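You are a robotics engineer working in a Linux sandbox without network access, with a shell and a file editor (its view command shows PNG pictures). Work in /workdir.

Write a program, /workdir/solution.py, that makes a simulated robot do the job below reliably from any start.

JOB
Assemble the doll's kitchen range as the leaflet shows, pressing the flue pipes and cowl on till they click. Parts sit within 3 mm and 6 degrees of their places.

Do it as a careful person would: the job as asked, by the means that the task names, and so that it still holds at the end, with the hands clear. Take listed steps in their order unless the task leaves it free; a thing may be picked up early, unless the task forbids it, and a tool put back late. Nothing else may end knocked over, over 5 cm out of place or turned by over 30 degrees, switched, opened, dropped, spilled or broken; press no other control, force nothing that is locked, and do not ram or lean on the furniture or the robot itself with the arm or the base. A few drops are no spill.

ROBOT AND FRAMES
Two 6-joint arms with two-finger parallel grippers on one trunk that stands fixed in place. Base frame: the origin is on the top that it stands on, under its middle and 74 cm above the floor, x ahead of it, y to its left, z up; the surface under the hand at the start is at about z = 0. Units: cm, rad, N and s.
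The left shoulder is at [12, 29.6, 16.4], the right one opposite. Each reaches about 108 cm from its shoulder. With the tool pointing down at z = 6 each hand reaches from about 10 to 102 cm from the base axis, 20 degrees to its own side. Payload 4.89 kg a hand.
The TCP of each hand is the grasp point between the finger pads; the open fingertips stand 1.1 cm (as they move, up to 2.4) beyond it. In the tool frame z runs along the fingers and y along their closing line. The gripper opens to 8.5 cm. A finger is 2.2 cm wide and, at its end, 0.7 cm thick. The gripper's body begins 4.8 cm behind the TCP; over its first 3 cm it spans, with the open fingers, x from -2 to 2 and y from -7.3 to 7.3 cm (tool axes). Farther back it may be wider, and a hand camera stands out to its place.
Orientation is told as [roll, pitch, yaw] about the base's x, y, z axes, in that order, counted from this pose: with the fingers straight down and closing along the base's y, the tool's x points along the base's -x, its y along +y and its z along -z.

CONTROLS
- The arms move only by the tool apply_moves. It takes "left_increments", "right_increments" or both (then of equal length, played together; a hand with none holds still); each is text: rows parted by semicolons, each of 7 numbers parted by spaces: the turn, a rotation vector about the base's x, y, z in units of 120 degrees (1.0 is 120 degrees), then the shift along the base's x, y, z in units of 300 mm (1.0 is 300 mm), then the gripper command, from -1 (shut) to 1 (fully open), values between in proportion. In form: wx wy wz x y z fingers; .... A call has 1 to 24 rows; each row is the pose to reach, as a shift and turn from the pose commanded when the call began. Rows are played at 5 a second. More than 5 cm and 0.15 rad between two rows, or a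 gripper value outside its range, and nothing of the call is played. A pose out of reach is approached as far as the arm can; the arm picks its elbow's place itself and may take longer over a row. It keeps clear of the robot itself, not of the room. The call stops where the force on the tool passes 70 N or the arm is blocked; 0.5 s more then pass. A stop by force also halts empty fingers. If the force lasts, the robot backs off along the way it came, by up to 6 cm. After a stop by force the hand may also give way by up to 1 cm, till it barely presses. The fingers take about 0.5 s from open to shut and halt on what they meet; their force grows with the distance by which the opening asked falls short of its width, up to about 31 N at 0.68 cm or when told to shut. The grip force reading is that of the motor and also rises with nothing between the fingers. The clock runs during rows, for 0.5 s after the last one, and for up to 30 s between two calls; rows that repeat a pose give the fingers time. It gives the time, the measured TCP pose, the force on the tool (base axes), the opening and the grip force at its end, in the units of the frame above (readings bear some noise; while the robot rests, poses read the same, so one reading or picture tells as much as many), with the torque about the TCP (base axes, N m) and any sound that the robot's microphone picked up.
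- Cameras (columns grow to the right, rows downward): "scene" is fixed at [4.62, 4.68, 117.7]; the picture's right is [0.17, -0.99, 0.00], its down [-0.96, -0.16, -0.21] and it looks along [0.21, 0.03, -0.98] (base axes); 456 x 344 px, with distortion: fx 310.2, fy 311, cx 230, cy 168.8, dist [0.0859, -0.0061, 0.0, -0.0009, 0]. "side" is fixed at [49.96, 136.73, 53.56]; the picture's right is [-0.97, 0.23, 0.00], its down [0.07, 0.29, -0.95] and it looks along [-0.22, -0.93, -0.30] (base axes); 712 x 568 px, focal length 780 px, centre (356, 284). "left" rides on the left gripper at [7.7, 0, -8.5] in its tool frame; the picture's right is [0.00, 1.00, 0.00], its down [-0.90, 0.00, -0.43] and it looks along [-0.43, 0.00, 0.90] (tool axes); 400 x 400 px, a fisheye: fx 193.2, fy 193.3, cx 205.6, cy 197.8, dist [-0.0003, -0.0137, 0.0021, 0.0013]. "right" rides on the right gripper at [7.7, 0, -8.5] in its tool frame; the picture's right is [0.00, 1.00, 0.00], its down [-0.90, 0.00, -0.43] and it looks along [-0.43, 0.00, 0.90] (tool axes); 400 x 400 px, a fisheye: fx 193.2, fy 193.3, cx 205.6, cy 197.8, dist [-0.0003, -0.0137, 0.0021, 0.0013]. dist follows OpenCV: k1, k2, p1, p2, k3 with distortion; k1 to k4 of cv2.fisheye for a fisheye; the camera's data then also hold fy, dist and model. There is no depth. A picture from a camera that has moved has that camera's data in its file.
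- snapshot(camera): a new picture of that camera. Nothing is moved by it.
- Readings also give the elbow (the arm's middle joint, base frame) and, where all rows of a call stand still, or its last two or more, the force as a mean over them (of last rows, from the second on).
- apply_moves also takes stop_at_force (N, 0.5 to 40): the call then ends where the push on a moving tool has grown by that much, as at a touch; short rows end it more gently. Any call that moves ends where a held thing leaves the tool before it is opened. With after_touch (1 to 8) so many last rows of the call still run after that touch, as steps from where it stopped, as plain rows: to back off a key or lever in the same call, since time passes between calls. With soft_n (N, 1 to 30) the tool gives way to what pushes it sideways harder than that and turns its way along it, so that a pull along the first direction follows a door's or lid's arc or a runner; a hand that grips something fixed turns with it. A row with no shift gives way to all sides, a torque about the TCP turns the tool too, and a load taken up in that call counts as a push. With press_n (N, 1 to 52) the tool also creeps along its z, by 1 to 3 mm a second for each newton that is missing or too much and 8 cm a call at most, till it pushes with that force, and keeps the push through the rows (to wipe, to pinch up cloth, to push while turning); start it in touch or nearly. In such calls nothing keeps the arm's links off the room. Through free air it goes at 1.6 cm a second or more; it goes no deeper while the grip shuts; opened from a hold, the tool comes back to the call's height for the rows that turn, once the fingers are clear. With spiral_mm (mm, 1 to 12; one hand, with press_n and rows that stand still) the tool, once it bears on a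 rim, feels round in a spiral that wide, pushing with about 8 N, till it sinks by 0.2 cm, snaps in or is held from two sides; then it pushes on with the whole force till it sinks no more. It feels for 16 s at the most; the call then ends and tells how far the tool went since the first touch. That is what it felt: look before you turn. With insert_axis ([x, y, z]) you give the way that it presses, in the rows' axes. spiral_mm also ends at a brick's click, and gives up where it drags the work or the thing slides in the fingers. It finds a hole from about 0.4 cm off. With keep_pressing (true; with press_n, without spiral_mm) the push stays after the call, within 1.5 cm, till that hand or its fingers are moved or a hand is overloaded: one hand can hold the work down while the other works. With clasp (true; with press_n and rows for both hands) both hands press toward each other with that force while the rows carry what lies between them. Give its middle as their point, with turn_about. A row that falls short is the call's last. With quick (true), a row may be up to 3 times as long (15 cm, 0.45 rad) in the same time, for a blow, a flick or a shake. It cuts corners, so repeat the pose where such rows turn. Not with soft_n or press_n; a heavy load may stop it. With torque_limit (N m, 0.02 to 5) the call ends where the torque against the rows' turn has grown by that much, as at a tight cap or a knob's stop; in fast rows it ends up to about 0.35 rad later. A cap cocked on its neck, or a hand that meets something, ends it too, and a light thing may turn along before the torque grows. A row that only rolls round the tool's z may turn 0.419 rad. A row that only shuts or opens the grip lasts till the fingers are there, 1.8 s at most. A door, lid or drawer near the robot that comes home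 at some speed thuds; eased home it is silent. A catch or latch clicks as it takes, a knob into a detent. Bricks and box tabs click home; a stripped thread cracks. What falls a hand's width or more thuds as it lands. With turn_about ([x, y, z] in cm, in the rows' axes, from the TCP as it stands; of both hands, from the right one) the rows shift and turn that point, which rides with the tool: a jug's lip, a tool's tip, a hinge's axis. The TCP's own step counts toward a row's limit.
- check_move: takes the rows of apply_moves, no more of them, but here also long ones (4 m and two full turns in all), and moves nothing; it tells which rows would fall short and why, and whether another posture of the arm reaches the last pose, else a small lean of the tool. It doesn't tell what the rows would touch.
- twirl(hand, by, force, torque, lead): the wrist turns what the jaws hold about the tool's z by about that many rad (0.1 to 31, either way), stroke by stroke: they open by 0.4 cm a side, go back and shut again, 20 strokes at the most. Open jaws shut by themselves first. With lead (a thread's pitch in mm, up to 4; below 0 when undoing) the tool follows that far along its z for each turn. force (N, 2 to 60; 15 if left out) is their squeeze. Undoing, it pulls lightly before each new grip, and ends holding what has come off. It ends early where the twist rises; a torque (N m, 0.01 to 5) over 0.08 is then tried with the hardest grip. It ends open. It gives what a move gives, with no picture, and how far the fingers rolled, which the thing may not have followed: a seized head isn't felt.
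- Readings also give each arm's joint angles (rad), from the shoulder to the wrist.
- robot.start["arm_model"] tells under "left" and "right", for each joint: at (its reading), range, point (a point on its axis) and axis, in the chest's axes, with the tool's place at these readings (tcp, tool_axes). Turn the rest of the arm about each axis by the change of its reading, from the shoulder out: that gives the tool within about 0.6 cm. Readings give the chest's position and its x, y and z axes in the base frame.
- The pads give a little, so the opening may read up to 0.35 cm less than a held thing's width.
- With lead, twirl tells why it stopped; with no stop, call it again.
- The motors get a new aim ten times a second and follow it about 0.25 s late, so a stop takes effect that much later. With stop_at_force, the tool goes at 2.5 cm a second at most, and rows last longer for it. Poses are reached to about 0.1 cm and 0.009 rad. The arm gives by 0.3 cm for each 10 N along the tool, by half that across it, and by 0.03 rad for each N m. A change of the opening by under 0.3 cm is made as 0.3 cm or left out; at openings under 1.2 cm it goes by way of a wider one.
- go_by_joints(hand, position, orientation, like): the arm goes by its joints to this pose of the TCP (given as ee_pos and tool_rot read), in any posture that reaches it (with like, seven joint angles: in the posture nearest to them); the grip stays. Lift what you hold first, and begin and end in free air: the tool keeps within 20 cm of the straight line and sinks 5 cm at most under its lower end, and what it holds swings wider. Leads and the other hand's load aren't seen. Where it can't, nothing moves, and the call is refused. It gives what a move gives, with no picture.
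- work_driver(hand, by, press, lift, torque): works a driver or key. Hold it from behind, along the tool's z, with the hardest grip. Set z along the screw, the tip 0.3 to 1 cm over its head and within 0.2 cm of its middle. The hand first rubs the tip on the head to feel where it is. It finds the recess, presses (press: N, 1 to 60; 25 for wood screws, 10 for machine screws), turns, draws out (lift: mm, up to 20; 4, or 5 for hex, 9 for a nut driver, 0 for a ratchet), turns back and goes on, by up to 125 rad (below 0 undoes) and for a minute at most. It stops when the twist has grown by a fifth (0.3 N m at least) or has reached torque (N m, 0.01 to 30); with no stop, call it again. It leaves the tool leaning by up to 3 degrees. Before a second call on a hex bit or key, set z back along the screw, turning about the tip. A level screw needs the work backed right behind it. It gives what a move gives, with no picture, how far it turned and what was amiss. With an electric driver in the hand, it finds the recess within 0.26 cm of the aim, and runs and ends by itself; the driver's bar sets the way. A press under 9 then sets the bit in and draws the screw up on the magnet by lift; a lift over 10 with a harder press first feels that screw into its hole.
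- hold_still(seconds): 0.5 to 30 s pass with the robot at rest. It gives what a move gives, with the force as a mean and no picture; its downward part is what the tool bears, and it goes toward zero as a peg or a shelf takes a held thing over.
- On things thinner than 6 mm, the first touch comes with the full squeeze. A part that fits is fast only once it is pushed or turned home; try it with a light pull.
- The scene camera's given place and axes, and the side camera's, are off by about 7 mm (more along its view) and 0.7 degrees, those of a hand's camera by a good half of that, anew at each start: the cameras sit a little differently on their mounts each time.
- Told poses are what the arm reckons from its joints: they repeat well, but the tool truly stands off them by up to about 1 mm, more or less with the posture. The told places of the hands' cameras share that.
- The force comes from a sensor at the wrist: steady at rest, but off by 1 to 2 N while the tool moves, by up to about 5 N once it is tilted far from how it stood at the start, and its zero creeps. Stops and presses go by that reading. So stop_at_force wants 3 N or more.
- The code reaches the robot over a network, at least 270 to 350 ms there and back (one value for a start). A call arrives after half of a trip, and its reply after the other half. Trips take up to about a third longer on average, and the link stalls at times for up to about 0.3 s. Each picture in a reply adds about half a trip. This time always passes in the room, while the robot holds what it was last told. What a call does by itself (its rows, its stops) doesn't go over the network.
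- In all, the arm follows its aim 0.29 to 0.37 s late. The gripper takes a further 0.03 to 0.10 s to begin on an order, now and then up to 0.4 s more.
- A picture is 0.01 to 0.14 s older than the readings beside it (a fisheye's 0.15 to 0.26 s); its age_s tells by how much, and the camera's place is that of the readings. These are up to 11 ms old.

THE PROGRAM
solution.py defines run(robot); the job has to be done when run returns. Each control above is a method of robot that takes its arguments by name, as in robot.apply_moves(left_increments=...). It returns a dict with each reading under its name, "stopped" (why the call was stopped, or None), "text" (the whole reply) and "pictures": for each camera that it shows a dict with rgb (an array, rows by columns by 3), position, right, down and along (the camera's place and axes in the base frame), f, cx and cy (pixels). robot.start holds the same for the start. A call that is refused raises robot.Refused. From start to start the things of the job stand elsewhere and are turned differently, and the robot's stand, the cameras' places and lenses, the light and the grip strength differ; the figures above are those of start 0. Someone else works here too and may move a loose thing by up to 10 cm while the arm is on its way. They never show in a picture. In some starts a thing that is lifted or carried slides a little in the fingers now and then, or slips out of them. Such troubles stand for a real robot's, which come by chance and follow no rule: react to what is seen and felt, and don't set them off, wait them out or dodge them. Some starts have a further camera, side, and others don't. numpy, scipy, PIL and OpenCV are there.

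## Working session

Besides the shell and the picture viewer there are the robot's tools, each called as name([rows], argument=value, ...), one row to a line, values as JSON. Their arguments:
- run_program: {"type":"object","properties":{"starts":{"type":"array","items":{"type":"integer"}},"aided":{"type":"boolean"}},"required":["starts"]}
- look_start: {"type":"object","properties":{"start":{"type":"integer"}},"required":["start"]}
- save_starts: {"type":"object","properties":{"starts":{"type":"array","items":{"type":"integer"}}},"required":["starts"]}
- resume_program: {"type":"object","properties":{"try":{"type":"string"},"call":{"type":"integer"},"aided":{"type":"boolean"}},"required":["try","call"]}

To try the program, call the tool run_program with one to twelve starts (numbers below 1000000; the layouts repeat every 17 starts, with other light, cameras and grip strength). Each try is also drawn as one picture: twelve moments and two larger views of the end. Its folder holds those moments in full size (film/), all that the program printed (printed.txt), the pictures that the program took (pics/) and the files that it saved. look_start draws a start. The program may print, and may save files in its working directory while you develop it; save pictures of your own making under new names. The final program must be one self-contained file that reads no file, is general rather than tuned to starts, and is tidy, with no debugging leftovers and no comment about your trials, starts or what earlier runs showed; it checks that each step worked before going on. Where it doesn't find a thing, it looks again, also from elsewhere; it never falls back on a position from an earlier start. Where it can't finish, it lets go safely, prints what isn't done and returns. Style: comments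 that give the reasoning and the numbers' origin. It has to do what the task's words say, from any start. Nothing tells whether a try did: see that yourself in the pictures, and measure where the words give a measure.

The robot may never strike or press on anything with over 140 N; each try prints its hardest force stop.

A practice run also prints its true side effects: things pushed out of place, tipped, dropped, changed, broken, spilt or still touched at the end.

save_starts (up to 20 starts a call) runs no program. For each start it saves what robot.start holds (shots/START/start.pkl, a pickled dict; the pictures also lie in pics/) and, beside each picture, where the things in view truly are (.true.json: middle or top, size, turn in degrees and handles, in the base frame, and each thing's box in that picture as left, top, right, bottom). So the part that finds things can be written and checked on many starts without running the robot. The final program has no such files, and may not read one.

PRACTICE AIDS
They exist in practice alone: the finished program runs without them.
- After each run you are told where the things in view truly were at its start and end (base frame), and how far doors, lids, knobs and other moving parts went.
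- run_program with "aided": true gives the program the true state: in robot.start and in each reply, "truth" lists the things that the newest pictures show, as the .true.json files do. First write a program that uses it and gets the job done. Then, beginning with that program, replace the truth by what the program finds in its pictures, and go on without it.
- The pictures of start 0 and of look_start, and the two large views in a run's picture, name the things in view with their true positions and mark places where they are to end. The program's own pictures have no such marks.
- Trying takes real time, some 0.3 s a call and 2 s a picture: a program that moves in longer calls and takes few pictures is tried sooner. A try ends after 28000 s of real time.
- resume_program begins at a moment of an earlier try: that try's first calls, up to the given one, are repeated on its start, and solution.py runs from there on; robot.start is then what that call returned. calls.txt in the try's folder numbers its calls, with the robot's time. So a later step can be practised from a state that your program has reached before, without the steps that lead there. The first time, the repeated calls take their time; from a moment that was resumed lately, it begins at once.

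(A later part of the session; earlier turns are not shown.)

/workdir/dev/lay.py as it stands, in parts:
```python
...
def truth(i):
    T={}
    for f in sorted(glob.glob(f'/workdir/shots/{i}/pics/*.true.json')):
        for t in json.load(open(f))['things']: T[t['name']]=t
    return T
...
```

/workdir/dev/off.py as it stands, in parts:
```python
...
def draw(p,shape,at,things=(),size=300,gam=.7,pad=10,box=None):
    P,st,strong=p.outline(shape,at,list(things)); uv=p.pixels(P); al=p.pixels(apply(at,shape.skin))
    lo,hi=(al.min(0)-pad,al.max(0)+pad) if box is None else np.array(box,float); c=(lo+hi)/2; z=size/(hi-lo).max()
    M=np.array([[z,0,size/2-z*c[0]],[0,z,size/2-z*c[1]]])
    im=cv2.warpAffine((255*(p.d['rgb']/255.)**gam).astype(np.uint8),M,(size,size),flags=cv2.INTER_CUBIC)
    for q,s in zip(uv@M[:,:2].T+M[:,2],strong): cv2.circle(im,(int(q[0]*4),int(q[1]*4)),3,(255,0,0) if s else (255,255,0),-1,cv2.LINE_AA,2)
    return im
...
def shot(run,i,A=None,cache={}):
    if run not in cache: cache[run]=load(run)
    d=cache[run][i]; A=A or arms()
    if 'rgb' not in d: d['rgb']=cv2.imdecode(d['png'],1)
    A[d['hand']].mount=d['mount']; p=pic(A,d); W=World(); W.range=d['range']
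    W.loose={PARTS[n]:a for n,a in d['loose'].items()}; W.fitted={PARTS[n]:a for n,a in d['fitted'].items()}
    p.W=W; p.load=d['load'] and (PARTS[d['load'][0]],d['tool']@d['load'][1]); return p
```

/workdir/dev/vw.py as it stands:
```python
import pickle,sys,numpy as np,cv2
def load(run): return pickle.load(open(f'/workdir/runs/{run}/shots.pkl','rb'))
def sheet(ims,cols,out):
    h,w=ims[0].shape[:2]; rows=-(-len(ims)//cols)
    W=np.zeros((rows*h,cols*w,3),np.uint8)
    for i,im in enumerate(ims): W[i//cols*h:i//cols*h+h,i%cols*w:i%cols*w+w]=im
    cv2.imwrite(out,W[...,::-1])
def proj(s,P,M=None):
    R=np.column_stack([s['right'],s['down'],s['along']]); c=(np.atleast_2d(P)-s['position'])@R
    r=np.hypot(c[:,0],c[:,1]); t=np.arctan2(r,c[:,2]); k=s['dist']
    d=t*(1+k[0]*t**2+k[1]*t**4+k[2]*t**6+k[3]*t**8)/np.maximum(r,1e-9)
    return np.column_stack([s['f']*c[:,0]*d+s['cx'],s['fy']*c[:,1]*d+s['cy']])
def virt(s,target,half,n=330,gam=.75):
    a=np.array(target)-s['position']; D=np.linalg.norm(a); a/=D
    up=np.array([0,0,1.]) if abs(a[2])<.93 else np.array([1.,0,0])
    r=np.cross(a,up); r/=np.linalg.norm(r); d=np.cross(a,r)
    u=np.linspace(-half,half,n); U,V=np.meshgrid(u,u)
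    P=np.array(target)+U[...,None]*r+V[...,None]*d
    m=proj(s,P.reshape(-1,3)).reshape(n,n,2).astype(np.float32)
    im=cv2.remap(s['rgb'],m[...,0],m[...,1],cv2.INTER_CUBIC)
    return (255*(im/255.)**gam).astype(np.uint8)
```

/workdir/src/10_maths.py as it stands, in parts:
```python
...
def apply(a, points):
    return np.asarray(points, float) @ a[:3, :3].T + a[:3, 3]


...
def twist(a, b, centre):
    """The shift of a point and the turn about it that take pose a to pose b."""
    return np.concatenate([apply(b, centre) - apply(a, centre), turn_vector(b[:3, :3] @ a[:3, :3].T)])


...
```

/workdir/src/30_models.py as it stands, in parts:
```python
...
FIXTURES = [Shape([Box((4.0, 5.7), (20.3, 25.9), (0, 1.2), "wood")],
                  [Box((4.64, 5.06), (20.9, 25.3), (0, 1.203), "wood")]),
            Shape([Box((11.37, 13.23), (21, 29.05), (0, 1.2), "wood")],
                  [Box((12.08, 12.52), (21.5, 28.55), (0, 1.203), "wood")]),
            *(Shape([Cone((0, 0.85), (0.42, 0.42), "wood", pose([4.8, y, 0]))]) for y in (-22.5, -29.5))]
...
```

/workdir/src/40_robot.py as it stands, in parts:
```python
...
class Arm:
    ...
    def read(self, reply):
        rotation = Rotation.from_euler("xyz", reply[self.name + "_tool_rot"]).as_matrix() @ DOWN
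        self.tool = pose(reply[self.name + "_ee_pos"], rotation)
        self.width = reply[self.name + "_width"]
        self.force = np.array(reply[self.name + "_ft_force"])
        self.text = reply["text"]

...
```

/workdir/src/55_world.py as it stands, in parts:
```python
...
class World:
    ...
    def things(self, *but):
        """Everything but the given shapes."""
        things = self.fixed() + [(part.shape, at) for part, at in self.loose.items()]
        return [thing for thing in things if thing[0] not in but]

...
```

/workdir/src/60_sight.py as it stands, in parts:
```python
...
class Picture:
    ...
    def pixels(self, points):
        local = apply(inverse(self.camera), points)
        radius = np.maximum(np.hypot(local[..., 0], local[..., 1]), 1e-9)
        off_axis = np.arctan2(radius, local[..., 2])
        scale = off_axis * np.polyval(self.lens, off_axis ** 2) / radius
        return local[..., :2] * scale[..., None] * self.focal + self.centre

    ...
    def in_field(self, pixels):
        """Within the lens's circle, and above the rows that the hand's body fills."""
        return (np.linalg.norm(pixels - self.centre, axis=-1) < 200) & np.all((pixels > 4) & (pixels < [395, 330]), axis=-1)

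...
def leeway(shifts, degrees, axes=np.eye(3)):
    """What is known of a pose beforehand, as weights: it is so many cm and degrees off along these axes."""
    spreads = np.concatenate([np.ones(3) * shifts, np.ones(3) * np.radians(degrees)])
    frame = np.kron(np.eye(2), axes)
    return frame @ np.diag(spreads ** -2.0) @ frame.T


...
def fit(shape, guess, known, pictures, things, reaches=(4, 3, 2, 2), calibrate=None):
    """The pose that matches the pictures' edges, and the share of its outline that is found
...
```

```bash
cd /workdir && cat dev/log.py dev/off.py dev/show.py dev/t_plan.py dev/lay.py dev/mock.py py dev/build.sh
```

```text
# ---- development only
import pickle,time,re,traceback
_S=dict(job=None,shots=[],truth={},t=0)
def _f(v):
    if isinstance(v,(bool,np.bool_,str)) or v is None: return str(v)
    if isinstance(v,np.ndarray) and v.shape==(6,): return '[%.2f %.2f %.2f|%.1f %.1f %.1f]'%(*v[:3],*np.degrees(v[3:]))
    if isinstance(v,(tuple,list,np.ndarray)): return '('+' '.join(_f(x) for x in v)+')'
    return '%.2f'%v if isinstance(v,(float,np.floating)) else str(v)
def note(*a): print('%4d p%d c%d'%(_S['t'],len(_S['shots'])-1,_S.get('calls',0)),' '.join(_f(v) for v in a),flush=True)
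def sound(arm): return ';'.join(l for l in arm.text.split('\n') if re.search('sound|click|heard|thud',l))
class _Robot:
    def __init__(s,r): s.r=r; s.start=r.start; s.Refused=r.Refused
    def apply_moves(s,**k):
        r=s.r.apply_moves(**k); _S['t']=r['time']; _S['calls']=_S.get('calls',0)+1
        l=[l for l in r['text'].split('\n') if re.search('sound|click|heard|thud',l)]
        if l: note('SOUND',l)
        if 'out of reach' in r['text']: note('SHORT',[l for l in r['text'].split('\n') if 'out of reach' in l])
        if r['stopped'] and 'force on the tool changed' not in r['stopped']: note('STOP',r['stopped'])
        return r
    def snapshot(s,camera):
        r=s.r.snapshot(camera=camera); _S['last']=r; _S['calls']=_S.get('calls',0)+1
        for t in r.get('truth') or []: _S['truth'][t['name']]=t
        return r
_init=Picture.__init__
def _picture(self,arm):
    _init(self,arm); j=_S['job']; w=j.world; d=dict(_S['last']['pictures'][arm.name]); d['png']=cv2.imencode('.png',d.pop('rgb'))[1]
    d.update(tag=traceback.extract_stack()[-2].name+'<'+'<'.join(f.name for f in traceback.extract_stack()[-3:-6:-1]),hand=arm.name,tool=arm.tool,width=arm.width,truth=dict(_S['truth']),mount=arm.mount,range=w.range,
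             loose={p.name:a for p,a in w.loose.items()},fitted={p.name:a for p,a in w.fitted.items()},load=arm.load and (arm.load[0].name,arm.load[1]))
    _S['shots'].append(d)
    N={'grate':'fire grate','coal':'glowing coal heap','fire door':'fire door panel','oven door':'oven door panel','hob':'hob plate','cover':'hotplate cover','pot':'stew pot','lid':'stew pot lid','kettle':'tiny kettle','long pipe':'long flue pipe','brass pipe':'brass flue pipe','cowl':'flue cowl'}
    now={t['name']:t for t in _S['last'].get('truth') or []}
    if arm.load and N.get(arm.load[0].name,arm.load[0].name) in now:
        p=arm.load[0]; t=now[N.get(p.name,p.name)]; at=arm.tool@arm.load[1]
        note('   TRUTH held',np.array(t['centre'])-apply(at,p.shape.centre),'tilt',t['tilt'],int(round(angle(at[:3,2],Z))))
    if 'check' in d['tag'] and w.fitted:
        p=list(w.fitted)[-1]; t=now.get(N.get(p.name,p.name))
        if t: note('   TRUTH seat',np.array(t['centre'])-apply(w.range,np.add(p.seat,p.shape.centre)),'yaw',t['yaw'],'tilt',t['tilt'])
Picture.__init__=_picture
_jinit=Job.__init__
def _job(self,robot): _jinit(self,robot); _S['job']=self
Job.__init__=_job
_run=run
def run(robot):
    try: _run(_Robot(robot))
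    except Exception: print(traceback.format_exc())
    finally: pickle.dump(_S['shots'],open('shots.pkl','wb')); note('end; cpu',time.process_time())
# offline helpers: rebuild Picture objects from saved shots
import pickle,glob,time,sys,os
DEBUG=False
for f in sorted(glob.glob('/workdir/src/*.py')): exec(compile(open(f).read(),f,'exec'))
from vw import load,sheet
from lay import SH
np.set_printoptions(suppress=True,linewidth=220,precision=3)
RUNS=[d[14:] for d in sorted(glob.glob('/workdir/runs/00[89]_*'))]
NAME={'fire grate':'grate','glowing coal heap':'coal','loaf tin':'loaf tin','ash pan':'ash pan','fire door panel':'fire door','oven door panel':'oven door','hob plate':'hob','hotplate cover':'cover','stew pot':'pot','stew pot lid':'lid','tiny kettle':'kettle','long flue pipe':'long pipe','brass flue pipe':'brass pipe','flue cowl':'cowl'}
class Fake:
    def __init__(s): s.start=pickle.load(open('/workdir/shots/0/start.pkl','rb'))
    def snapshot(s,camera): return dict(pictures={camera:s.d})
def arms():
    r=Fake(); L,R=Arm(r,'left'),Arm(r,'right'); L.other,R.other=R,L; return dict(left=L,right=R)
def pic(A,d):
    a=A[d['hand']]; a.robot.d=d; a.tool=d['tool']; a.width=d['width']; a.other.tool=a.other.parked; p=Picture(a); p.d=d; return p
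def pics(run,A,tags):
    return [pic(A,d) for d in load(run) if d['tag'].split(':')[0] in tags]
def draw(p,shape,at,things=(),size=300,gam=.7,pad=10,box=None):
    P,st,strong=p.outline(shape,at,list(things)); uv=p.pixels(P); al=p.pixels(apply(at,shape.skin))
    lo,hi=(al.min(0)-pad,al.max(0)+pad) if box is None else np.array(box,float); c=(lo+hi)/2; z=size/(hi-lo).max()
    M=np.array([[z,0,size/2-z*c[0]],[0,z,size/2-z*c[1]]])
    im=cv2.warpAffine((255*(p.d['rgb']/255.)**gam).astype(np.uint8),M,(size,size),flags=cv2.INTER_CUBIC)
    for q,s in zip(uv@M[:,:2].T+M[:,2],strong): cv2.circle(im,(int(q[0]*4),int(q[1]*4)),3,(255,0,0) if s else (255,255,0),-1,cv2.LINE_AA,2)
    return im
K=kit(); PARTS={p.name:p for p in K}; TRUE={v:k for k,v in NAME.items()}
def shot(run,i,A=None,cache={}):
    if run not in cache: cache[run]=load(run)
    d=cache[run][i]; A=A or arms()
    if 'rgb' not in d: d['rgb']=cv2.imdecode(d['png'],1)
    A[d['hand']].mount=d['mount']; p=pic(A,d); W=World(); W.range=d['range']
    W.loose={PARTS[n]:a for n,a in d['loose'].items()}; W.fitted={PARTS[n]:a for n,a in d['fitted'].items()}
    p.W=W; p.load=d['load'] and (PARTS[d['load'][0]],d['tool']@d['load'][1]); return p
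# show.py run:index[:part] ... -> /tmp/a.png, crops with the believed pose drawn
exec(open('dev/off.py').read())
ims=[]; size=int(os.environ.get('S',300)); cols=int(os.environ.get('C',4))
for a in sys.argv[1:]:
    r,i,*n=a.split(':'); r=[d[14:] for d in glob.glob('/workdir/runs/%03d_start%s'%tuple([int(r.split('/')[0]),r.split('/')[1]]))][0]
    for j in i.split(','):
        p=shot(r,int(j)); W=p.W
        if n and n[0]=='all': ims.append(cv2.resize((255*(p.d['rgb']/255.)**.7).astype(np.uint8),(size,size),interpolation=cv2.INTER_CUBIC)); continue
        part=PARTS[n[0]] if n else p.load[0]
        at=p.load[1] if p.load and p.load[0] is part else W.loose[part] if part in W.loose else W.range@W.fitted.get(part,pose(part.seat))
        im=draw(p,part.shape,at,W.things(part.shape),size=size,pad=int(os.environ.get('P',20))); cv2.putText(im,j,(3,14),0,.5,(0,255,0),1); ims.append(im)
        t=p.d['truth'].get(TRUE[part.name]); print(r,j,p.d['tag'],t and (t['centre'],t['yaw'],t['tilt']))
sheet(ims,cols,'/tmp/a.png')
exec(open('dev/off.py').read())
cal=pickle.load(open('dev/cal.pkl','rb')); K=kit()
only=[a for a in sys.argv[1:] if not a.isdigit()]; nums=[a for a in sys.argv[1:] if a.isdigit()]
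for run in [r for r in RUNS if r[9:] in nums or not nums]:
    A=arms(); W=World(); W.range=cal[run,'at']; L=pickle.load(open(f'dev/loose/loose{run[9:]}.pkl','rb')); W.loose={p:L[p.name] for p in K}
    for a in A.values(): a.aim=a.parked
    order=[A['left'],A['right']]; o=[]
    for p in K:
        t=time.process_time(); s=p.name[:6]+':'
        while not only or p.name in only:
            try: m=plan_move(p,W,order)
            except Trouble as e: s+='!!NONE'; break
            order=[m.arm,m.arm.other]; g=m.grasp
            s+='%s%d/%d/%d c%.1f%s'%(m.arm.name[0].upper(),[x is g.pinch for x in p.pinches].index(True),angle((m.start@g.tool)[:3,2],-Z),angle((m.end@g.tool)[:3,2],-Z),g.cost,'' if m.final else ' >> ')
            W.loose[p]=m.end
            if m.final: break
        dt=time.process_time()-t
        if not only or p.name in only: o.append(s+(' (%ds)'%dt if dt>5 else ''))
        del W.loose[p]; W.fitted[p]=pose(p.seat)
    print('L%d'%(int(run[9:][0:][len('start'):] if run[9:].startswith('start') else run[9:])%17),' | '.join(o),flush=True)
import json,numpy as np,cv2,glob
def truth(i):
    T={}
    for f in sorted(glob.glob(f'/workdir/shots/{i}/pics/*.true.json')):
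        for t in json.load(open(f))['things']: T[t['name']]=t
    return T
SH={'fire grate':'grate','glowing coal heap':'coal','loaf tin':'tin','ash pan':'pan','fire door panel':'fdoor','oven door panel':'odoor','hob plate':'hob','hotplate cover':'cover','stew pot':'pot','stew pot lid':'lid','tiny kettle':'kettle','long flue pipe':'long','brass flue pipe':'brass','flue cowl':'cowl'}
if __name__=='__main__':
    for n,s in []:
        print(s)
        print('  '+' | '.join('%d:%.0f,%.0f%s'%(i,t[n]['centre'][0],t[n]['centre'][1],(' t%d'%t[n]['tilt'] if t[n]['tilt']>2 and s not in('long','brass') else '')) if n in t else '%d:?'%i for i in range(17) for t in [truth(i)]))

    ims=[]
    for i in range(17):
        im=np.full((200,330,3),255,np.uint8); s=3.
        def P(x,y): return (int(165-y*s),int(175-x*s))
        T=truth(i); yb=T['oven door panel']['centre'][1]-25
        cv2.rectangle(im,P(17.5,yb-39),P(49.5,yb+39),(180,200,220),-1); cv2.rectangle(im,P(19,yb-9),P(29.5,yb+9),(60,100,60),-1)
        for c,r in(((6,42),7.5),((6,-42),7.5),((0,0),5.5)): cv2.circle(im,P(*c),int(r*s),(120,120,120),-1)
        for n,k in SH.items():
            if n in T:
                t=T[n]; sz=t['size'][:2] if t['tilt']<60 else [t['size'][0],t['size'][2]]
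                b=cv2.boxPoints(((t['centre'][0],t['centre'][1]),sz,t['yaw'])); cv2.fillPoly(im,[np.array([P(*p) for p in b])],(0,0,220))
                cv2.putText(im,k[:3],P(t['centre'][0]+2,t['centre'][1]+3),0,.33,(0,0,0),1,cv2.LINE_AA)
        cv2.putText(im,str(i),(5,15),0,.5,(0,0,0),1); ims.append(im[...,::-1])
    from vw import sheet; sheet(ims,4,'/tmp/a.png')
# kinematic stand-in for the robot: no physics, no pictures
import pickle,numpy as np,sys
from scipy.spatial.transform import Rotation as Ro
from lay import truth
class Mock:
    class Refused(Exception): pass
    def __init__(s,i):
        s.start=pickle.load(open(f'/workdir/shots/{i}/start.pkl','rb')); s.start['truth']=list(truth(i).values()); s.r={k:v for k,v in s.start.items() if k!='pictures'}; s.t=0; s.calls=0; s.pics=0
    def apply_moves(s,**k):
        s.calls+=1
        for h in('left','right'):
            if h+'_increments' in k:
                rows=np.array([[float(v) for v in r.split()] for r in k[h+'_increments'].split(';')]); assert len(rows)<=24
                P=np.vstack([np.zeros(3),rows[:,3:6]*30]); Rr=Ro.from_rotvec(np.vstack([np.zeros(3),rows[:,:3]*np.radians(120)]))
                assert np.linalg.norm(np.diff(P,axis=0),axis=1).max()<=5,P
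                assert (Rr[1:]*Rr[:-1].inv()).magnitude().max()<=.15
                s.r[h+'_ee_pos']=list(np.array(s.r[h+'_ee_pos'])+P[-1]); s.r[h+'_tool_rot']=list((Rr[-1]*Ro.from_euler('xyz',s.r[h+'_tool_rot'])).as_euler('xyz'))
                s.r[h+'_width']=4.26*(rows[-1,6]+1); s.t+=1.1+.2*len(rows)
        return dict(s.r)
    def snapshot(s,camera): s.t+=.5; s.pics+=1; return dict(pictures=s.start['pictures'],text='',stopped=None)
#!/bin/sh
export OMP_NUM_THREADS=1 OPENBLAS_NUM_THREADS=1
PYTHONPATH=$PYTHONPATH:/workdir/dev OMP_NUM_THREADS=1 OPENBLAS_NUM_THREADS=1 exec python3 "$@"
#!/bin/sh
# usage: build.sh [extra files]: concatenates src/*.py (+ extras) into solution.py
cd /workdir; cat src/*.py "$@" > solution.py; python3 -m py_compile solution.py
```

```bash
cd /workdir && cut -c1-170 runs/011_start0/printed.txt | head -90; tail -n 2 runs/011_start*/printed.txt | cut -c1-200; ls runs/011_start0; du -sh runs/011_start0; df -h /workdir | tail -1
```

```text
  47 p11 c26 calibrated left 0.75 5 (25.14 6.99 0.88)
  80 p16 c38 calibrated right 0.73 5 (25.13 7.05 0.87)
 137 p24 c54 inspect grate 0.71 (0.06 1.76)
 137 p24 c54 move grate right True (-1.95 0 1.00) 0.30 0.69 0.05
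 141 p25 c56 hover 0.78 0.70 [-0.01 0.02 -0.02|0.2 -0.3 -0.7]
 154 p25 c62 down False [-0.04 -0.03 -0.07|-0.0 0.2 -0.1] (-0.40 -0.10 0.00)
 155 p25 c63 shut 0.29 0.30 (-0.10 -0.30 0.50)
 158 p26 c65    TRUTH held (0.05 -0.07 0.00) tilt 0 0
 158 p26 c65 load 0.89 [-0.02 0.02 -0.00|0.4 -0.4 0.2]
 167 p27 c68    TRUTH held (0.02 0.04 0.05) tilt 0 0
 167 p27 c68 load 0.70 [0.03 0.01 -0.01|-0.1 -0.6 -0.0]
 167 p27 c68 range 0.78 [0.09 -0.06 0.01|0.0 -0.0 -0.1]
 179 p27 c73 probe (0.00 0.00) False 0.02 [0.02 0.10 -0.02|-0.4 0.0 -0.3] [0.03 0.10 0.02|-0.5 0.0 -0.3] (-0.80 -0.60 2.70) 0.29 
 189 p28 c79    TRUTH seat (0.04 0.11 0.07) yaw 0.00 tilt 0
 194 p29 c81    TRUTH seat (0.04 0.11 0.07) yaw 0.00 tilt 0
 194 p29 c81 range 0.72 [0.01 0.01 0.02|-0.0 0.0 0.1]
 194 p29 c81 check grate 0.63 [0.05 0.10 -0.10|0.7 -1.6 -0.0]
 198 p30 c83 inspect loaf tin 0.60 (0.04 1.01)
 198 p30 c83 move loaf tin right False (0 0 0.90) 1.60 14.81 15.00
 209 p31 c85 hover 0.65 0.39 [0.03 -0.01 0.01|-0.3 0.6 -1.8]
 221 p31 c91 down False [0.02 0.00 0.06|-0.1 0.1 0.0] (-0.40 -0.30 0.10)
 223 p31 c92 shut 4.12 4.14 (-0.20 -0.60 0.30)
 225 p32 c94    TRUTH held (-0.04 -0.06 0.14) tilt 0 1
 225 p32 c94 load 0.75 [-0.15 0.01 0.05|0.2 -4.8 -0.2]
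 230 p33 c96    TRUTH held (-0.17 0.04 0.08) tilt 4 0
 230 p33 c96 load 0.61 [-0.01 0.01 0.03|0.3 0.1 -1.2]
 236 p33 c98 set down True [-0.01 -0.03 -0.01|0.1 -0.1 0.1]
 247 p34 c104 inspect loaf tin 0.58 (0.28 0.70)
 247 p34 c104 move loaf tin right True (0 0 1.15) 0.30 0.67 20.06
 252 p35 c106 hover 0.66 0.55 [0.04 -0.14 -0.03|-0.5 -0.1 -1.2]
 265 p35 c112 down False [-0.05 -0.01 0.04|0.4 0.1 -0.4] (-0.60 -0.20 -0.40)
 267 p35 c113 shut 2.33 2.30 (-0.90 -0.30 -0.10)
 269 p36 c115    TRUTH held (0.01 0.16 0.19) tilt 0 1
 269 p36 c115 load 0.61 [-0.07 0.01 -0.00|-0.7 -0.9 1.2]
 278 p37 c118    TRUTH held (-0.00 -0.19 0.17) tilt 20 20
 278 p37 c118 load 0.72 [0.01 0.00 -0.03|0.6 0.7 0.1]
 278 p37 c118 range 0.63 [-0.08 0.01 -0.02|-0.1 0.1 -0.2]
 292 p37 c124 probe (0.00 0.00) True 0.02 [-0.00 -0.02 0.03|0.0 0.4 -0.0] [0.02 0.02 0.02|0.3 -0.2 -0.1] (1.80 -1.50 -0.20) 2.28 
 305 p38 c130    TRUTH seat (-0.09 -0.11 0.16) yaw -88.00 tilt 0
 309 p39 c132    TRUTH seat (-0.09 -0.11 0.16) yaw -88.00 tilt 0
 309 p39 c132 range 0.70 [0.05 0.07 -0.00|0.0 -0.0 0.1]
 309 p39 c132 check loaf tin 0.68 [-0.05 -0.14 0.01|-0.2 0.3 1.6]
 314 p40 c134 inspect coal 0.67 (0.06 0.79)
 314 p40 c134 move coal right True (0 0 0.80) 1.00 0.07 25.00
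 319 p41 c136 hover 0.74 0.52 [0.06 0.12 0.02|-0.3 0.0 0.0]
 332 p41 c142 down False [-0.00 0.02 -0.00|0.4 0.1 0.4] (0.50 0.00 -0.10)
 333 p41 c143 shut 3.17 3.20 (0.10 0.20 -0.30)
 336 p42 c145    TRUTH held (-0.08 -0.06 0.02) tilt 0 0
 336 p42 c145 load 0.69 [-0.03 0.01 0.01|-0.0 1.0 0.0]
 341 p43 c147    TRUTH held (0.03 0.22 -0.05) tilt 25 25
 341 p43 c147 load 0.55 [0.02 0.01 -0.03|-0.2 -0.2 0.0]
 341 p43 c147 range 0.76 [0.03 -0.11 -0.01|0.0 -0.0 0.0]
 353 p43 c152 probe (0.00 0.00) False -0.03 [0.02 -0.00 0.01|0.1 -0.3 0.0] [0.02 0.00 -0.03|0.1 -0.3 0.0] (0.20 -1.80 -1.20) 3.17 
 363 p44 c158    TRUTH seat (0.23 0.13 0.08) yaw 80.00 tilt 0
 368 p45 c160    TRUTH seat (0.23 0.13 0.08) yaw 80.00 tilt 0
 368 p45 c160 range 0.71 [-0.00 0.06 0.01|0.0 -0.0 -0.0]
 368 p45 c160 check coal 0.40 [0.22 0.10 0.10|-2.6 0.5 0.0]
 372 p46 c162 inspect ash pan 0.60 (0.17 2.07)
 372 p46 c162 move ash pan right True (-0.12 0 1.20) 0.60 0.90 0.01
 382 p47 c165 hover 0.60 0.49 [0.03 0.03 -0.02|-1.2 -1.1 0.7]
 393 p47 c171 down True [0.01 -0.06 0.32|-0.1 0.1 0.0] (-0.20 -1.00 0.80)
 393 p47 c171 trouble the fingers met something on their way to the ash pan
 401 p48 c176 inspect ash pan 0.61 (0.19 1.55)
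 401 p48 c176 move ash pan right True (-0.12 0 1.20) 0.60 0.70 0.01
 410 p49 c179 hover 0.69 0.66 [0.18 0.13 0.03|0.0 -1.0 1.1]
 422 p49 c185 down True [0.02 0.06 0.39|0.3 -0.1 -0.1] (-0.90 -0.20 0.20)
 422 p49 c185 trouble the fingers met something on their way to the ash pan
 429 p50 c190 inspect ash pan 0.58 (0.09 2.67)
 429 p50 c190 move ash pan right True (-0.12 0 1.20) 0.60 16.44 15.01
 440 p51 c193 hover 0.64 0.43 [0.02 0.04 -0.02|-1.0 -0.7 2.0]
 452 p51 c199 down False [0.04 0.02 0.22|0.6 0.0 0.3] (-0.40 -1.90 4.30)
 454 p51 c200 shut 3.44 3.44 (0.50 -0.60 5.20)
 456 p52 c202    TRUTH held (0.05 0.07 -0.03) tilt 0 0
 456 p52 c202 load 0.71 [-0.02 0.02 0.03|-0.5 1.3 0.3]
 464 p53 c205    TRUTH held (0.03 -0.05 0.03) tilt 1 0
 464 p53 c205 load 0.75 [-0.04 0.00 0.06|1.2 -0.4 0.5]
 464 p53 c205 range 0.78 [0.03 0.02 0.01|0.0 -0.1 0.1]
 476 p53 c210 probe (0.00 0.00) False 0.03 [0.04 0.07 -0.02|0.2 0.2 0.1] [-0.03 -0.02 0.00|0.2 0.2 0.1] (-0.90 -1.60 -0.60) 3.44 
 491 p53 c216 push True 0.10 (-1.30 -0.90 0.40)
 499 p54 c221    TRUTH seat (-0.11 -0.05 0.02) yaw -90.00 tilt 0
 503 p55 c223    TRUTH seat (-0.11 -0.05 0.02) yaw -90.00 tilt 0
 503 p55 c223 range 0.73 [-0.05 0.04 -0.00|0.0 0.0 -0.0]
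 503 p55 c223 check ash pan 0.77 [-0.08 -0.03 0.03|0.4 0.7 0.5]
 508 p56 c225 inspect oven door 0.67 (1.15 179.93)
 512 p57 c227 inspect oven door 0.78 (1.02 179.88)
 516 p58 c229 inspect oven door 0.77 (0.06 1.25)
 516 p58 c229 move oven door right True (0 0 5.28) 0.00 0.49 0.08
 520 p59 c231 hover 0.90 0.12 [-0.00 -0.03 0.02|-0.1 0.2 0.0]
 533 p59 c237 down False [0.01 -0.07 -0.01|0.1 -0.1 -0.1] (-0.90 -0.60 0.60)
 534 p59 c238 shut 0.32 0.30 (-1.60 -0.70 0.80)
==> runs/011_start0/printed.txt <==
The fire door is not fitted.
 765 p91 c350 end; cpu 91.86

==> runs/011_start10/printed.txt <==
The fire door is not fitted.
 738 p86 c332 end; cpu 73.29

==> runs/011_start5/printed.txt <==

 992 p79 c512 end; cpu 68.68
calls.txt
film
film.png
pics
printed.txt
shots.pkl
solution.py
49M	runs/011_start0
/dev/vda        252G  2.4G   79G   3% /
```

```bash
cd /workdir && S=400 C=3 P=50 ./py dev/show.py "11/0:46,47,51:ash pan" "11/5:46,47,48:ash pan"; grep -n "ash pan" -A9 runs/011_start5/printed.txt | cut -c1-170 | head -30
```

```text
011_start0 46 look<inspect<fit_part<run ([28.0, 25.9, 1.8], 50.0, 0)
011_start0 47 take<fit_part<run<run ([28.0, 25.9, 1.8], 50.0, 0)
011_start0 51 take<fit_part<run<run ([28.0, 25.9, 1.8], 50.0, 0)
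011_start5 46 take<fit_part<run<run ([39.2, -5.2, 5.7], -55.0, 0)
011_start5 47 insert<fit_part<run<run ([18.4, 0.8, 4.8], -88.0, 1)
011_start5 48 look<check<fit_part<run ([21.1, 1.1, 3.0], -82.0, 34)
50: 316 p44 c143 inspect ash pan 0.67 (0.19 1.54)
51: 316 p44 c143 move ash pan right True (-0.12 0 1.20) 0.60 0.11 0.09
52- 323 p45 c145 hover 0.61 0.52 [-0.09 0.03 -0.03|-0.9 0.9 0.2]
53- 335 p45 c151 down False [0.06 0.02 0.02|0.3 -0.4 -0.3] (-0.50 -0.10 0.20)
54- 337 p45 c152 shut 3.44 3.44 (-0.40 -0.40 0.30)
55- 339 p46 c154    TRUTH held (-0.04 0.01 -0.00) tilt 0 1
56- 339 p46 c154 load 0.67 [-0.08 -0.01 0.08|0.4 0.2 0.9]
57- 343 p47 c156    TRUTH held (-0.08 0.09 0.05) tilt 1 0
58- 343 p47 c156 load 0.58 [0.19 0.00 -0.34|0.3 -1.9 -0.7]
59- 343 p47 c156 range 0.82 [0.04 0.03 0.02|-0.0 -0.0 -0.0]
60- 352 p47 c161 probe (0.00 0.00) True 3.08 [0.02 -0.01 0.01|0.1 0.1 0.1] [-3.08 -0.03 0.03|-0.0 0.1 0.1] (-0.10 -0.80 0.60) 3.44 
--
75: 474 p49 c234 check ash pan 0.16 [-0.09 -0.11 0.15|2.3 -0.6 -1.0]
76- 478 p50 c236 inspect oven door 0.70 (1.18 178.78)
77- 482 p51 c238 inspect oven door 0.80 (1.03 179.60)
78- 486 p52 c240 inspect oven door 0.81 (0.03 0.86)
79- 486 p52 c240 move oven door right True (0 0 5.28) 0.00 2.71 0.06
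80- 493 p53 c242 hover 0.87 0.25 [-0.01 -0.01 0.01|0.0 1.8 0.0]
81- 505 p53 c248 down False [-0.03 0.07 -0.01|-0.1 -0.2 0.3] (-0.80 -0.40 0.20)
82- 507 p53 c249 shut 0.32 0.30 (-1.50 -0.30 0.40)
83- 509 p54 c251    TRUTH held (-0.00 -0.01 -0.02) tilt 1 1
84- 509 p54 c251 load 0.60 [-0.03 0.00 -0.03|0.4 -0.2 -0.5]
```

View /tmp/a.png

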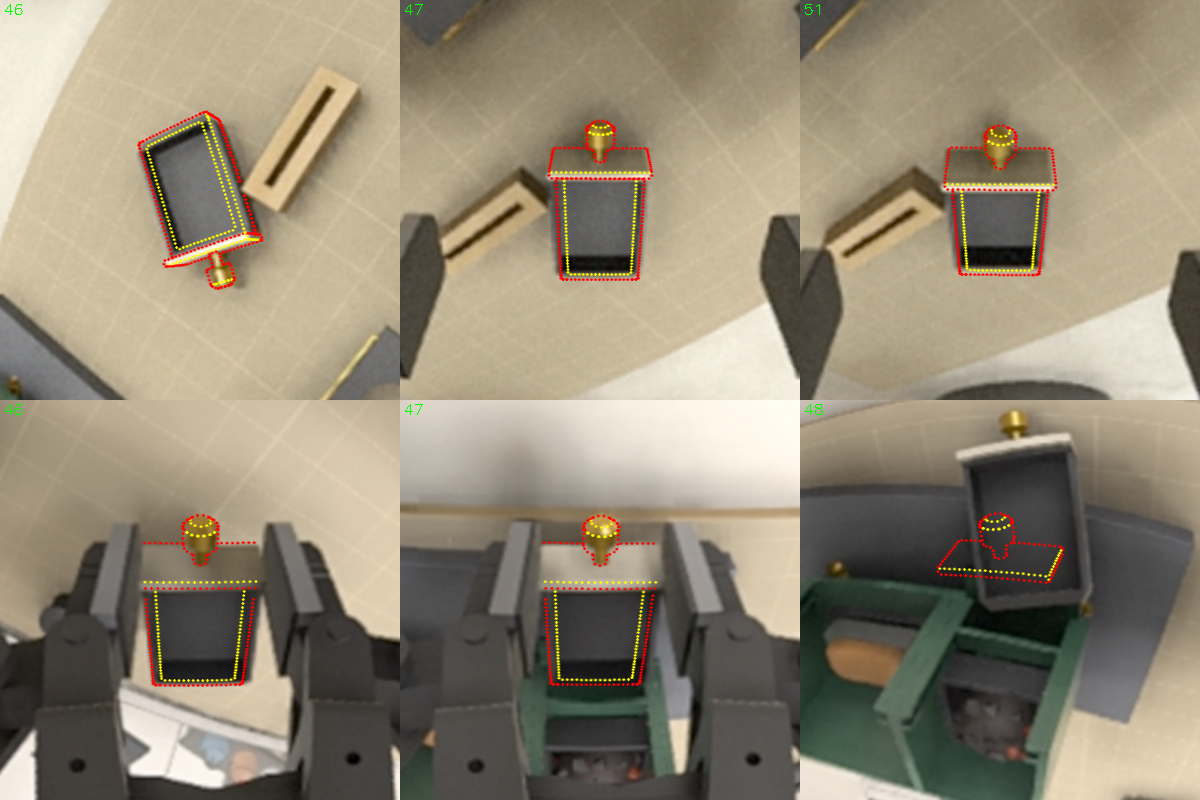

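```bash
cd /workdir && cat > /tmp/t.py <<'E'
exec(open('dev/off.py').read())
ims=[]
for run,ids in(('011_start0',(46,48,50,56,57,58)),('011_start5',(50,51,52)),('011_start10',(52,53,54))):
  for i in ids:
    p=shot(run,i); W=p.W
    for k,f in enumerate(FIXTURES[:2]):
        c=apply(W.range,f.centre)
        if np.linalg.norm(c-p.eye)<24 and p.in_field(p.pixels(c)):
            at,found=fit(f,W.range,leeway((.3,.3,.02),(.2,.2,2)),[p],W.things(f))
            print(run,i,k,round(found,2),twist(W.range,at,f.centre)[[0,1,2,5]]*[1,1,1,57])
            if len(ims)<8: ims.append(draw(p,f,W.range,W.things(f),size=300))
sheet(ims,4,'/tmp/a.png')
E
./py /tmp/t.py
```

```text
011_start0 46 0 0.82 [-0.056 -0.106 -0.004 -0.467]
011_start0 46 1 0.78 [ 0.146 -0.107  0.002 -0.1  ]
011_start0 48 0 0.79 [-0.175 -0.171 -0.002  0.184]
011_start0 48 1 0.56 [ 0.072 -0.164 -0.001 -0.417]
011_start0 50 0 0.82 [-0.039 -0.128 -0.004  0.044]
011_start0 50 1 0.77 [ 0.183 -0.123  0.001 -0.095]
011_start0 56 0 0.77 [-0.026 -0.201 -0.013  0.03 ]
011_start0 56 1 0.61 [-0.057 -0.065  0.006 -0.462]
011_start0 57 0 0.65 [-0.037 -0.146 -0.001 -0.563]
011_start0 57 1 0.69 [ 0.177 -0.018  0.002 -0.062]
011_start0 58 0 0.53 [-0.002 -0.132 -0.005 -0.344]
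011_start0 58 1 0.62 [ 0.056  0.021  0.001 -0.183]
011_start5 50 0 0.82 [-0.213 -0.124 -0.011  0.296]
011_start5 50 1 0.62 [-0.182  0.027  0.006  0.104]
011_start5 51 0 0.65 [-0.228 -0.117 -0.002 -0.419]
011_start5 51 1 0.71 [-0.076  0.002  0.001  0.099]
011_start5 52 0 0.69 [-0.203 -0.134 -0.005  0.188]
011_start5 52 1 0.66 [-0.033  0.007 -0.003  1.253]
011_start10 53 0 0.73 [-0.067 -0.122 -0.012 -0.033]
011_start10 53 1 0.54 [-0.084 -0.015  0.011 -0.389]
011_start10 54 0 0.66 [-0.074 -0.137 -0.003 -0.592]
011_start10 54 1 0.67 [ 0.134 -0.014  0.004 -0.204]
```

```bash
cd /workdir && ./py - <<'E'
from lay import truth
T=truth(0)
for n,t in T.items(): print(n,t['size'],t.get('yaw'),t.get('tilt'),[k for k in t if k not in('name','centre','size','yaw','tilt','box')])
print([truth(i)['oven door panel']['yaw'] for i in range(17) if 'oven door panel' in truth(i)])
E
grep -h "TRUTH seat" -A2 runs/011_start*/printed.txt | grep -B2 "check" | grep -v range | cut -c1-120 | grep -v '^--'
```

```text
fire grate [4.2, 4.2, 1.3] 178.0 0 ['foot_top_z']
glowing coal heap [3.2, 3.2, 1.7] -165.0 0 ['foot_top_z']
loaf tin [4.1, 2.3, 2.1] 163.0 0 ['foot_top_z']
ash pan [3.4, 6.8, 1.8] 50.0 0 ['foot_top_z']
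fire door panel [4.3, 1.3, 3.8] -114.0 90 ['foot_top_z']
oven door panel [6.9, 1.3, 5.6] -90.0 0 ['foot_top_z']
hob plate [13.2, 5.8, 2.0] -90.0 0 ['foot_top_z']
hotplate cover [3.1, 3.1, 2.2] 139.0 0 ['foot_top_z']
stew pot [3.1, 3.1, 2.6] 165.0 0 ['foot_top_z']
stew pot lid [3.1, 3.1, 2.0] -76.0 0 ['foot_top_z']
tiny kettle [4.0, 3.2, 4.2] -128.0 0 ['foot_top_z']
long flue pipe [1.7, 1.7, 6.1] -162.0 89 ['foot_top_z']
brass flue pipe [1.7, 1.7, 3.7] -116.0 88 ['foot_top_z']
flue cowl [2.3, 2.3, 2.1] -12.0 0 ['foot_top_z']
range leaflet [42.0, 19.3, 26.5] -90.0 0 ['foot_top_z']
beige project board [78.0, 32.0, 2.1] -90.0 0 ['foot_top_z']
[-90.0, -90.0, -90.0, -90.0, -90.0, -90.0, -90.0, -90.0, -90.0, -90.0, -90.0, -90.0, -90.0, -90.0, -90.0, -90.0, -90.0]
 194 p29 c81    TRUTH seat (0.04 0.11 0.07) yaw 0.00 tilt 0
 194 p29 c81 check grate 0.63 [0.05 0.10 -0.10|0.7 -1.6 -0.0]
 309 p39 c132    TRUTH seat (-0.09 -0.11 0.16) yaw -88.00 tilt 0
 309 p39 c132 check loaf tin 0.68 [-0.05 -0.14 0.01|-0.2 0.3 1.6]
 368 p45 c160    TRUTH seat (0.23 0.13 0.08) yaw 80.00 tilt 0
 368 p45 c160 check coal 0.40 [0.22 0.10 0.10|-2.6 0.5 0.0]
 503 p55 c223    TRUTH seat (-0.11 -0.05 0.02) yaw -90.00 tilt 0
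 503 p55 c223 check ash pan 0.77 [-0.08 -0.03 0.03|0.4 0.7 0.5]
 579 p63 c260    TRUTH seat (-0.01 0.01 0.03) yaw -90.00 tilt 0
 579 p63 c260 check oven door 0.73 [-0.02 0.01 0.06|0.5 -0.6 0.2]
 191 p29 c80    TRUTH seat (-0.06 0.05 0.06) yaw -90.00 tilt 0
 191 p29 c80 check grate 0.61 [0.02 0.07 -0.06|0.4 -1.2 0.0]
 284 p40 c123    TRUTH seat (-0.05 -0.13 0.19) yaw -89.00 tilt 0
 284 p40 c123 check loaf tin 0.62 [0.04 -0.17 0.05|-1.2 -1.0 0.5]
 343 p46 c151    TRUTH seat (-0.07 0.22 0.09) yaw -34.00 tilt 0
 343 p46 c151 check coal 0.39 [0.12 0.04 -0.09|6.8 10.8 -0.3]
 423 p52 c186    TRUTH seat (-0.17 -0.00 0.00) yaw -90.00 tilt 0
 423 p52 c186 check ash pan 0.78 [-0.08 0.01 0.01|0.1 0.6 0.1]
 502 p60 c223    TRUTH seat (-0.03 0.05 0.00) yaw -90.00 tilt 0
 502 p60 c223 check oven door 0.71 [-0.04 0.07 0.07|0.1 -0.7 0.1]
 190 p29 c80    TRUTH seat (0.00 -0.04 0.06) yaw 90.00 tilt 0
 190 p29 c80 check grate 0.71 [0.06 0.03 -0.06|0.1 -1.0 -0.3]
 258 p37 c113    TRUTH seat (-0.02 -0.10 0.16) yaw -89.00 tilt 0
 258 p37 c113 check loaf tin 0.69 [-0.03 -0.16 0.04|-1.0 0.0 0.7]
 311 p43 c141    TRUTH seat (0.22 0.10 0.07) yaw 12.00 tilt 0
 311 p43 c141 check coal 0.52 [-0.07 0.12 0.04|-7.6 -7.6 -0.1]
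 474 p49 c234    TRUTH seat (-3.14 0.35 -1.62) yaw -82.00 tilt 34
 474 p49 c234 check ash pan 0.16 [-0.09 -0.11 0.15|2.3 -0.6 -1.0]
 541 p57 c267    TRUTH seat (-3.45 -0.35 -5.11) yaw -90.00 tilt 108
 541 p57 c267 check oven door 0.21 [0.07 0.02 0.21|-0.7 -3.9 -1.8]
 768 p75 c370    TRUTH seat (-1.96 0.05 -3.72) yaw -93.00 tilt 62
 768 p75 c370 check fire door 0.28 [0.00 -0.17 0.25|-3.3 2.1 -5.2]
```

```bash
cd /workdir && S=300 C=4 P=8 ./py dev/show.py "11/0:34,35,36,37:loaf tin" "11/0:40,41,42,43:coal" "11/10:42,43,44,46:coal" "11/5:33,34,35,37:loaf tin" >/dev/null
```

```text
(no output)
```

View /tmp/a.png

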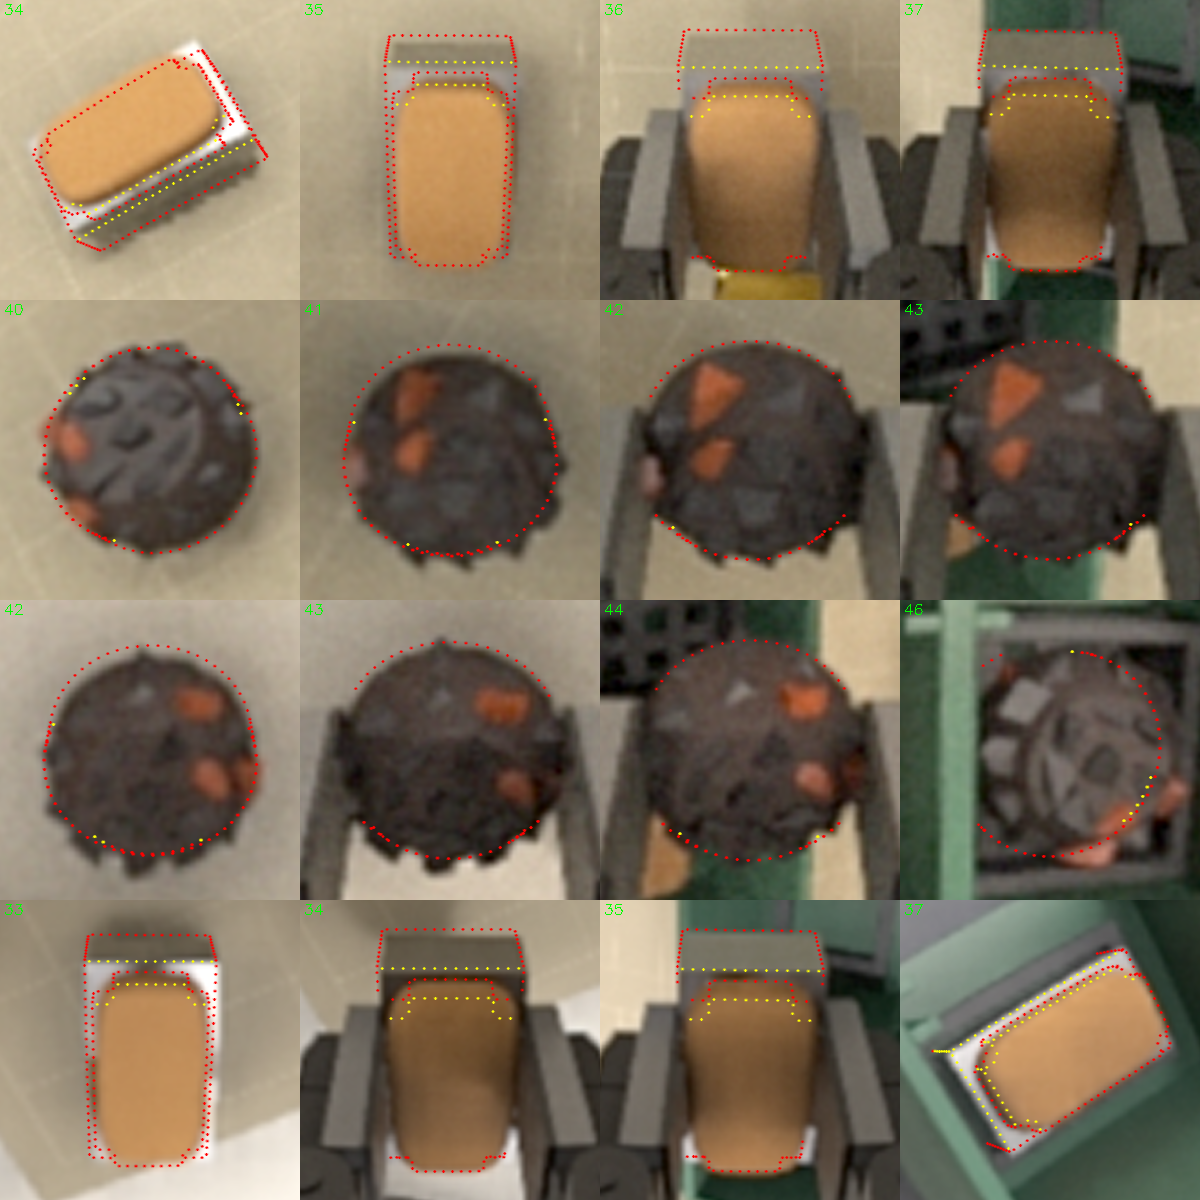

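```bash
cd /workdir && cat dev/t_close.py dev/t_find.py dev/vw.py; sed -n 1,60p dev/e4.py
```

```text
exec(open('dev/off.py').read()); DEBUG=True
cal=pickle.load(open('dev/cal.pkl','rb')); K=kit(); parts={p.name:p for p in K}; ims=[]
for n,k in NAME.items():
  if k not in sys.argv[1:] and len(sys.argv)>1: continue
  o=[]
  for run in RUNS[4:]:
    A=arms(); W=World(); W.range=cal[run,'at']
    for h,a in A.items(): a.mount=cal[run,h]
    Q=[pic(A,d) for d in load(run) if d['tag']=='close:'+n]; part=parts[k]
    if not Q: continue
    t=Q[-1].d['truth'][n]; c=np.array(t['centre'])
    if Q[0].d['truth'][n]['centre']!=t['centre']: Q=Q[1:]
    s,at=recognise(part,c,Q,W) if k!='oven door' else in_holder(part,Q,W)
    if at is None: o.append(run[9:]+':none'); continue
    at=spun(part,at,Q)
    f=fit(part.plain.shape,at,leeway(.001,.01),Q,W.things(),(2,))[1]
    yaw=(np.degrees(np.arctan2(at[1,0],at[0,0]))-t['yaw']-90+180/part.order)%(360/part.order)-180/part.order if part.order<9 else 0
    if 'pipe' in k: yaw=(np.degrees(np.arctan2(at[1,2],at[0,2]))-t['yaw']+90+90)%180-90
    if k=='fire door': yaw=(np.degrees(np.arctan2(at[1,2],at[0,2]))-t['yaw']+90+90)%180-90
    o.append('%s:%d/%d d%.1f t%d(%d) y%d'%(run[9:],s*100,f*100,np.linalg.norm((apply(at,part.shape.centre)-c)[:2]),angle(at[:3,2],Z),t['tilt'],yaw))
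    ims+=[draw(p,part.shape,at,W.things(),size=200) for p in Q]
  print(k,' | '.join(o),flush=True)
if len(sys.argv)>1: sheet(ims,8,'/tmp/a.png')
exec(open('dev/off.py').read())
cal=pickle.load(open('dev/cal.pkl','rb')); K=kit(); parts={p.name:p for p in K}; out={}
for run in [r for r in RUNS if r[9:] in sys.argv[1:] or len(sys.argv)<2]:
    A=arms(); P=pics(run,A,('survey',)); W=World(); t0=time.process_time()
    g=find_range(P[:7],W); e=twist(cal[run,'at'],g,np.zeros(3)) if g is not None else None
    W.range=cal[run,'at']; t1=time.process_time()
    for h,a in A.items(): a.mount=cal[run,h]
    C=identify(K,P,W); tr={NAME[k]:v for k,v in P[-1].d['truth'].items() if k in NAME}; o=[]
    for p in K:
        c=np.array(tr[p.name]['centre']); d=lambda at:np.linalg.norm((apply(at,p.shape.centre)-c)[:2])
        good=max([s for s,at,q in C if q is p and at is not None and d(at)<1.2]+[0]); bad=max([s for s,at,q in C if q is p and at is not None and d(at)>=1.2]+[0])
        rival=max([s for s,at,q in C if q is not p and at is not None and np.linalg.norm((apply(at,q.shape.centre)-c)[:2])<1.5]+[0])
        ok=p in W.loose and d(W.loose[p])<1.2
        o.append('%s%s %d/%d/%d'%('' if ok else '!!',p.name[:5],good*100,bad*100,rival*100))
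    print(run[9:],None if e is None else e[[0,1,5]].round(2),'%.0f %.0fs'%(t1-t0,time.process_time()-t1),' '.join(o),flush=True)
    pickle.dump({p.name:at for p,at in W.loose.items()},open(f'/tmp/loose{run[9:]}.pkl','wb'))
import pickle,sys,numpy as np,cv2
def load(run): return pickle.load(open(f'/workdir/runs/{run}/shots.pkl','rb'))
def sheet(ims,cols,out):
    h,w=ims[0].shape[:2]; rows=-(-len(ims)//cols)
    W=np.zeros((rows*h,cols*w,3),np.uint8)
    for i,im in enumerate(ims): W[i//cols*h:i//cols*h+h,i%cols*w:i%cols*w+w]=im
    cv2.imwrite(out,W[...,::-1])
def proj(s,P,M=None):
    R=np.column_stack([s['right'],s['down'],s['along']]); c=(np.atleast_2d(P)-s['position'])@R
    r=np.hypot(c[:,0],c[:,1]); t=np.arctan2(r,c[:,2]); k=s['dist']
    d=t*(1+k[0]*t**2+k[1]*t**4+k[2]*t**6+k[3]*t**8)/np.maximum(r,1e-9)
    return np.column_stack([s['f']*c[:,0]*d+s['cx'],s['fy']*c[:,1]*d+s['cy']])
def virt(s,target,half,n=330,gam=.75):
    a=np.array(target)-s['position']; D=np.linalg.norm(a); a/=D
    up=np.array([0,0,1.]) if abs(a[2])<.93 else np.array([1.,0,0])
    r=np.cross(a,up); r/=np.linalg.norm(r); d=np.cross(a,r)
    u=np.linspace(-half,half,n); U,V=np.meshgrid(u,u)
    P=np.array(target)+U[...,None]*r+V[...,None]*d
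    m=proj(s,P.reshape(-1,3)).reshape(n,n,2).astype(np.float32)
    im=cv2.remap(s['rgb'],m[...,0],m[...,1],cv2.INTER_CUBIC)
    return (255*(im/255.)**gam).astype(np.uint8)
import pickle,time
def shot(arm,tag,out,truth):
    r=arm.robot.snapshot(camera=arm.name); p=dict(r['pictures'][arm.name])
    for t in r.get('truth') or []: truth[t['name']]=t
    p.update(tag=tag,hand=arm.name,tool=arm.tool,width=arm.width,truth=dict(truth)); out.append(p)
def run(robot):
    L,R=Arm(robot,'left'),Arm(robot,'right'); L.other,R.other=R,L; out=[]
    truth={t['name']:t for t in robot.start['truth']}; by=truth['oven door panel']['centre'][1]-25
    at=pose([25.2,by,.9]); I=np.eye(4)
    obs=[(ROOM,I),(TABLE,I),(MAST,I),(RANGE,at),(BOARD,at),(LEAFLET,at),(Shape([Box((11,13.5),(21,29),(0,5.8),'x')]),at)]
    def go(a,T):
        t=time.process_time(); rows=find_way(a,T,obs)
        if rows is None: print('no way',a.name,T[:3,3].round(1)); return False
        try: a.play(rows)
        except Trouble as e: print('trouble',e,T[:3,3].round(1),a.text[:300]); return False
        return True
    def look(a,pt,d,tw,tag):
        for i,T in enumerate(viewpoints(a,np.array(pt,float),d,unit(tw),obs)):
            if go(a,T): shot(a,tag,out,truth); return
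            if i>2: break
        print('no view',pt)
    go(R,R.parked)
    for a,s in((L,1),(R,-1)):
        cells=[(42,40),(42,20),(26,20),(26,42),(6,24)]+([(10,0),(20,55)] if s==1 else [])+([(42,0),(26,0)] if s==-1 else [])
        if s==-1: cells=[(42,0),(42,20),(42,40),(26,40),(26,20),(6,22),(26,0)]
        else: cells=[(42,40),(42,20),(26,20),(26,40),(16,54),(6,24),(10,2)]
        for x,y in cells: look(a,(x,s*y,1),25,Z,'survey')
        for tw in((0,0,1),(-.7,.2,1),(0,.8,1),(.7,-.2,1),(0,-.8,1)): look(a,apply(at,[0,0,7]).round(1),16,tw,'range')
        rg=np.random.default_rng(int(abs(by)+5*s+7))
        for n,t in sorted(truth.items(),key=lambda k:k[1]['centre'][1]*s):
            if n.startswith('range') or 'board' in n or (t['centre'][1]-by>0)!=(s>0): continue
            b=rg.uniform(0,360)
            for k in (0,120): look(a,truth[n]['centre'],17,about(Z,b+k)@about(Y,25)@Z,'close:'+n)
        a.set_jaws(2.); shot(a,'jaws',out,truth); a.set_jaws(WIDE)
        go(a,a.parked)
    pickle.dump(out,open('shots.pkl','wb'))
```

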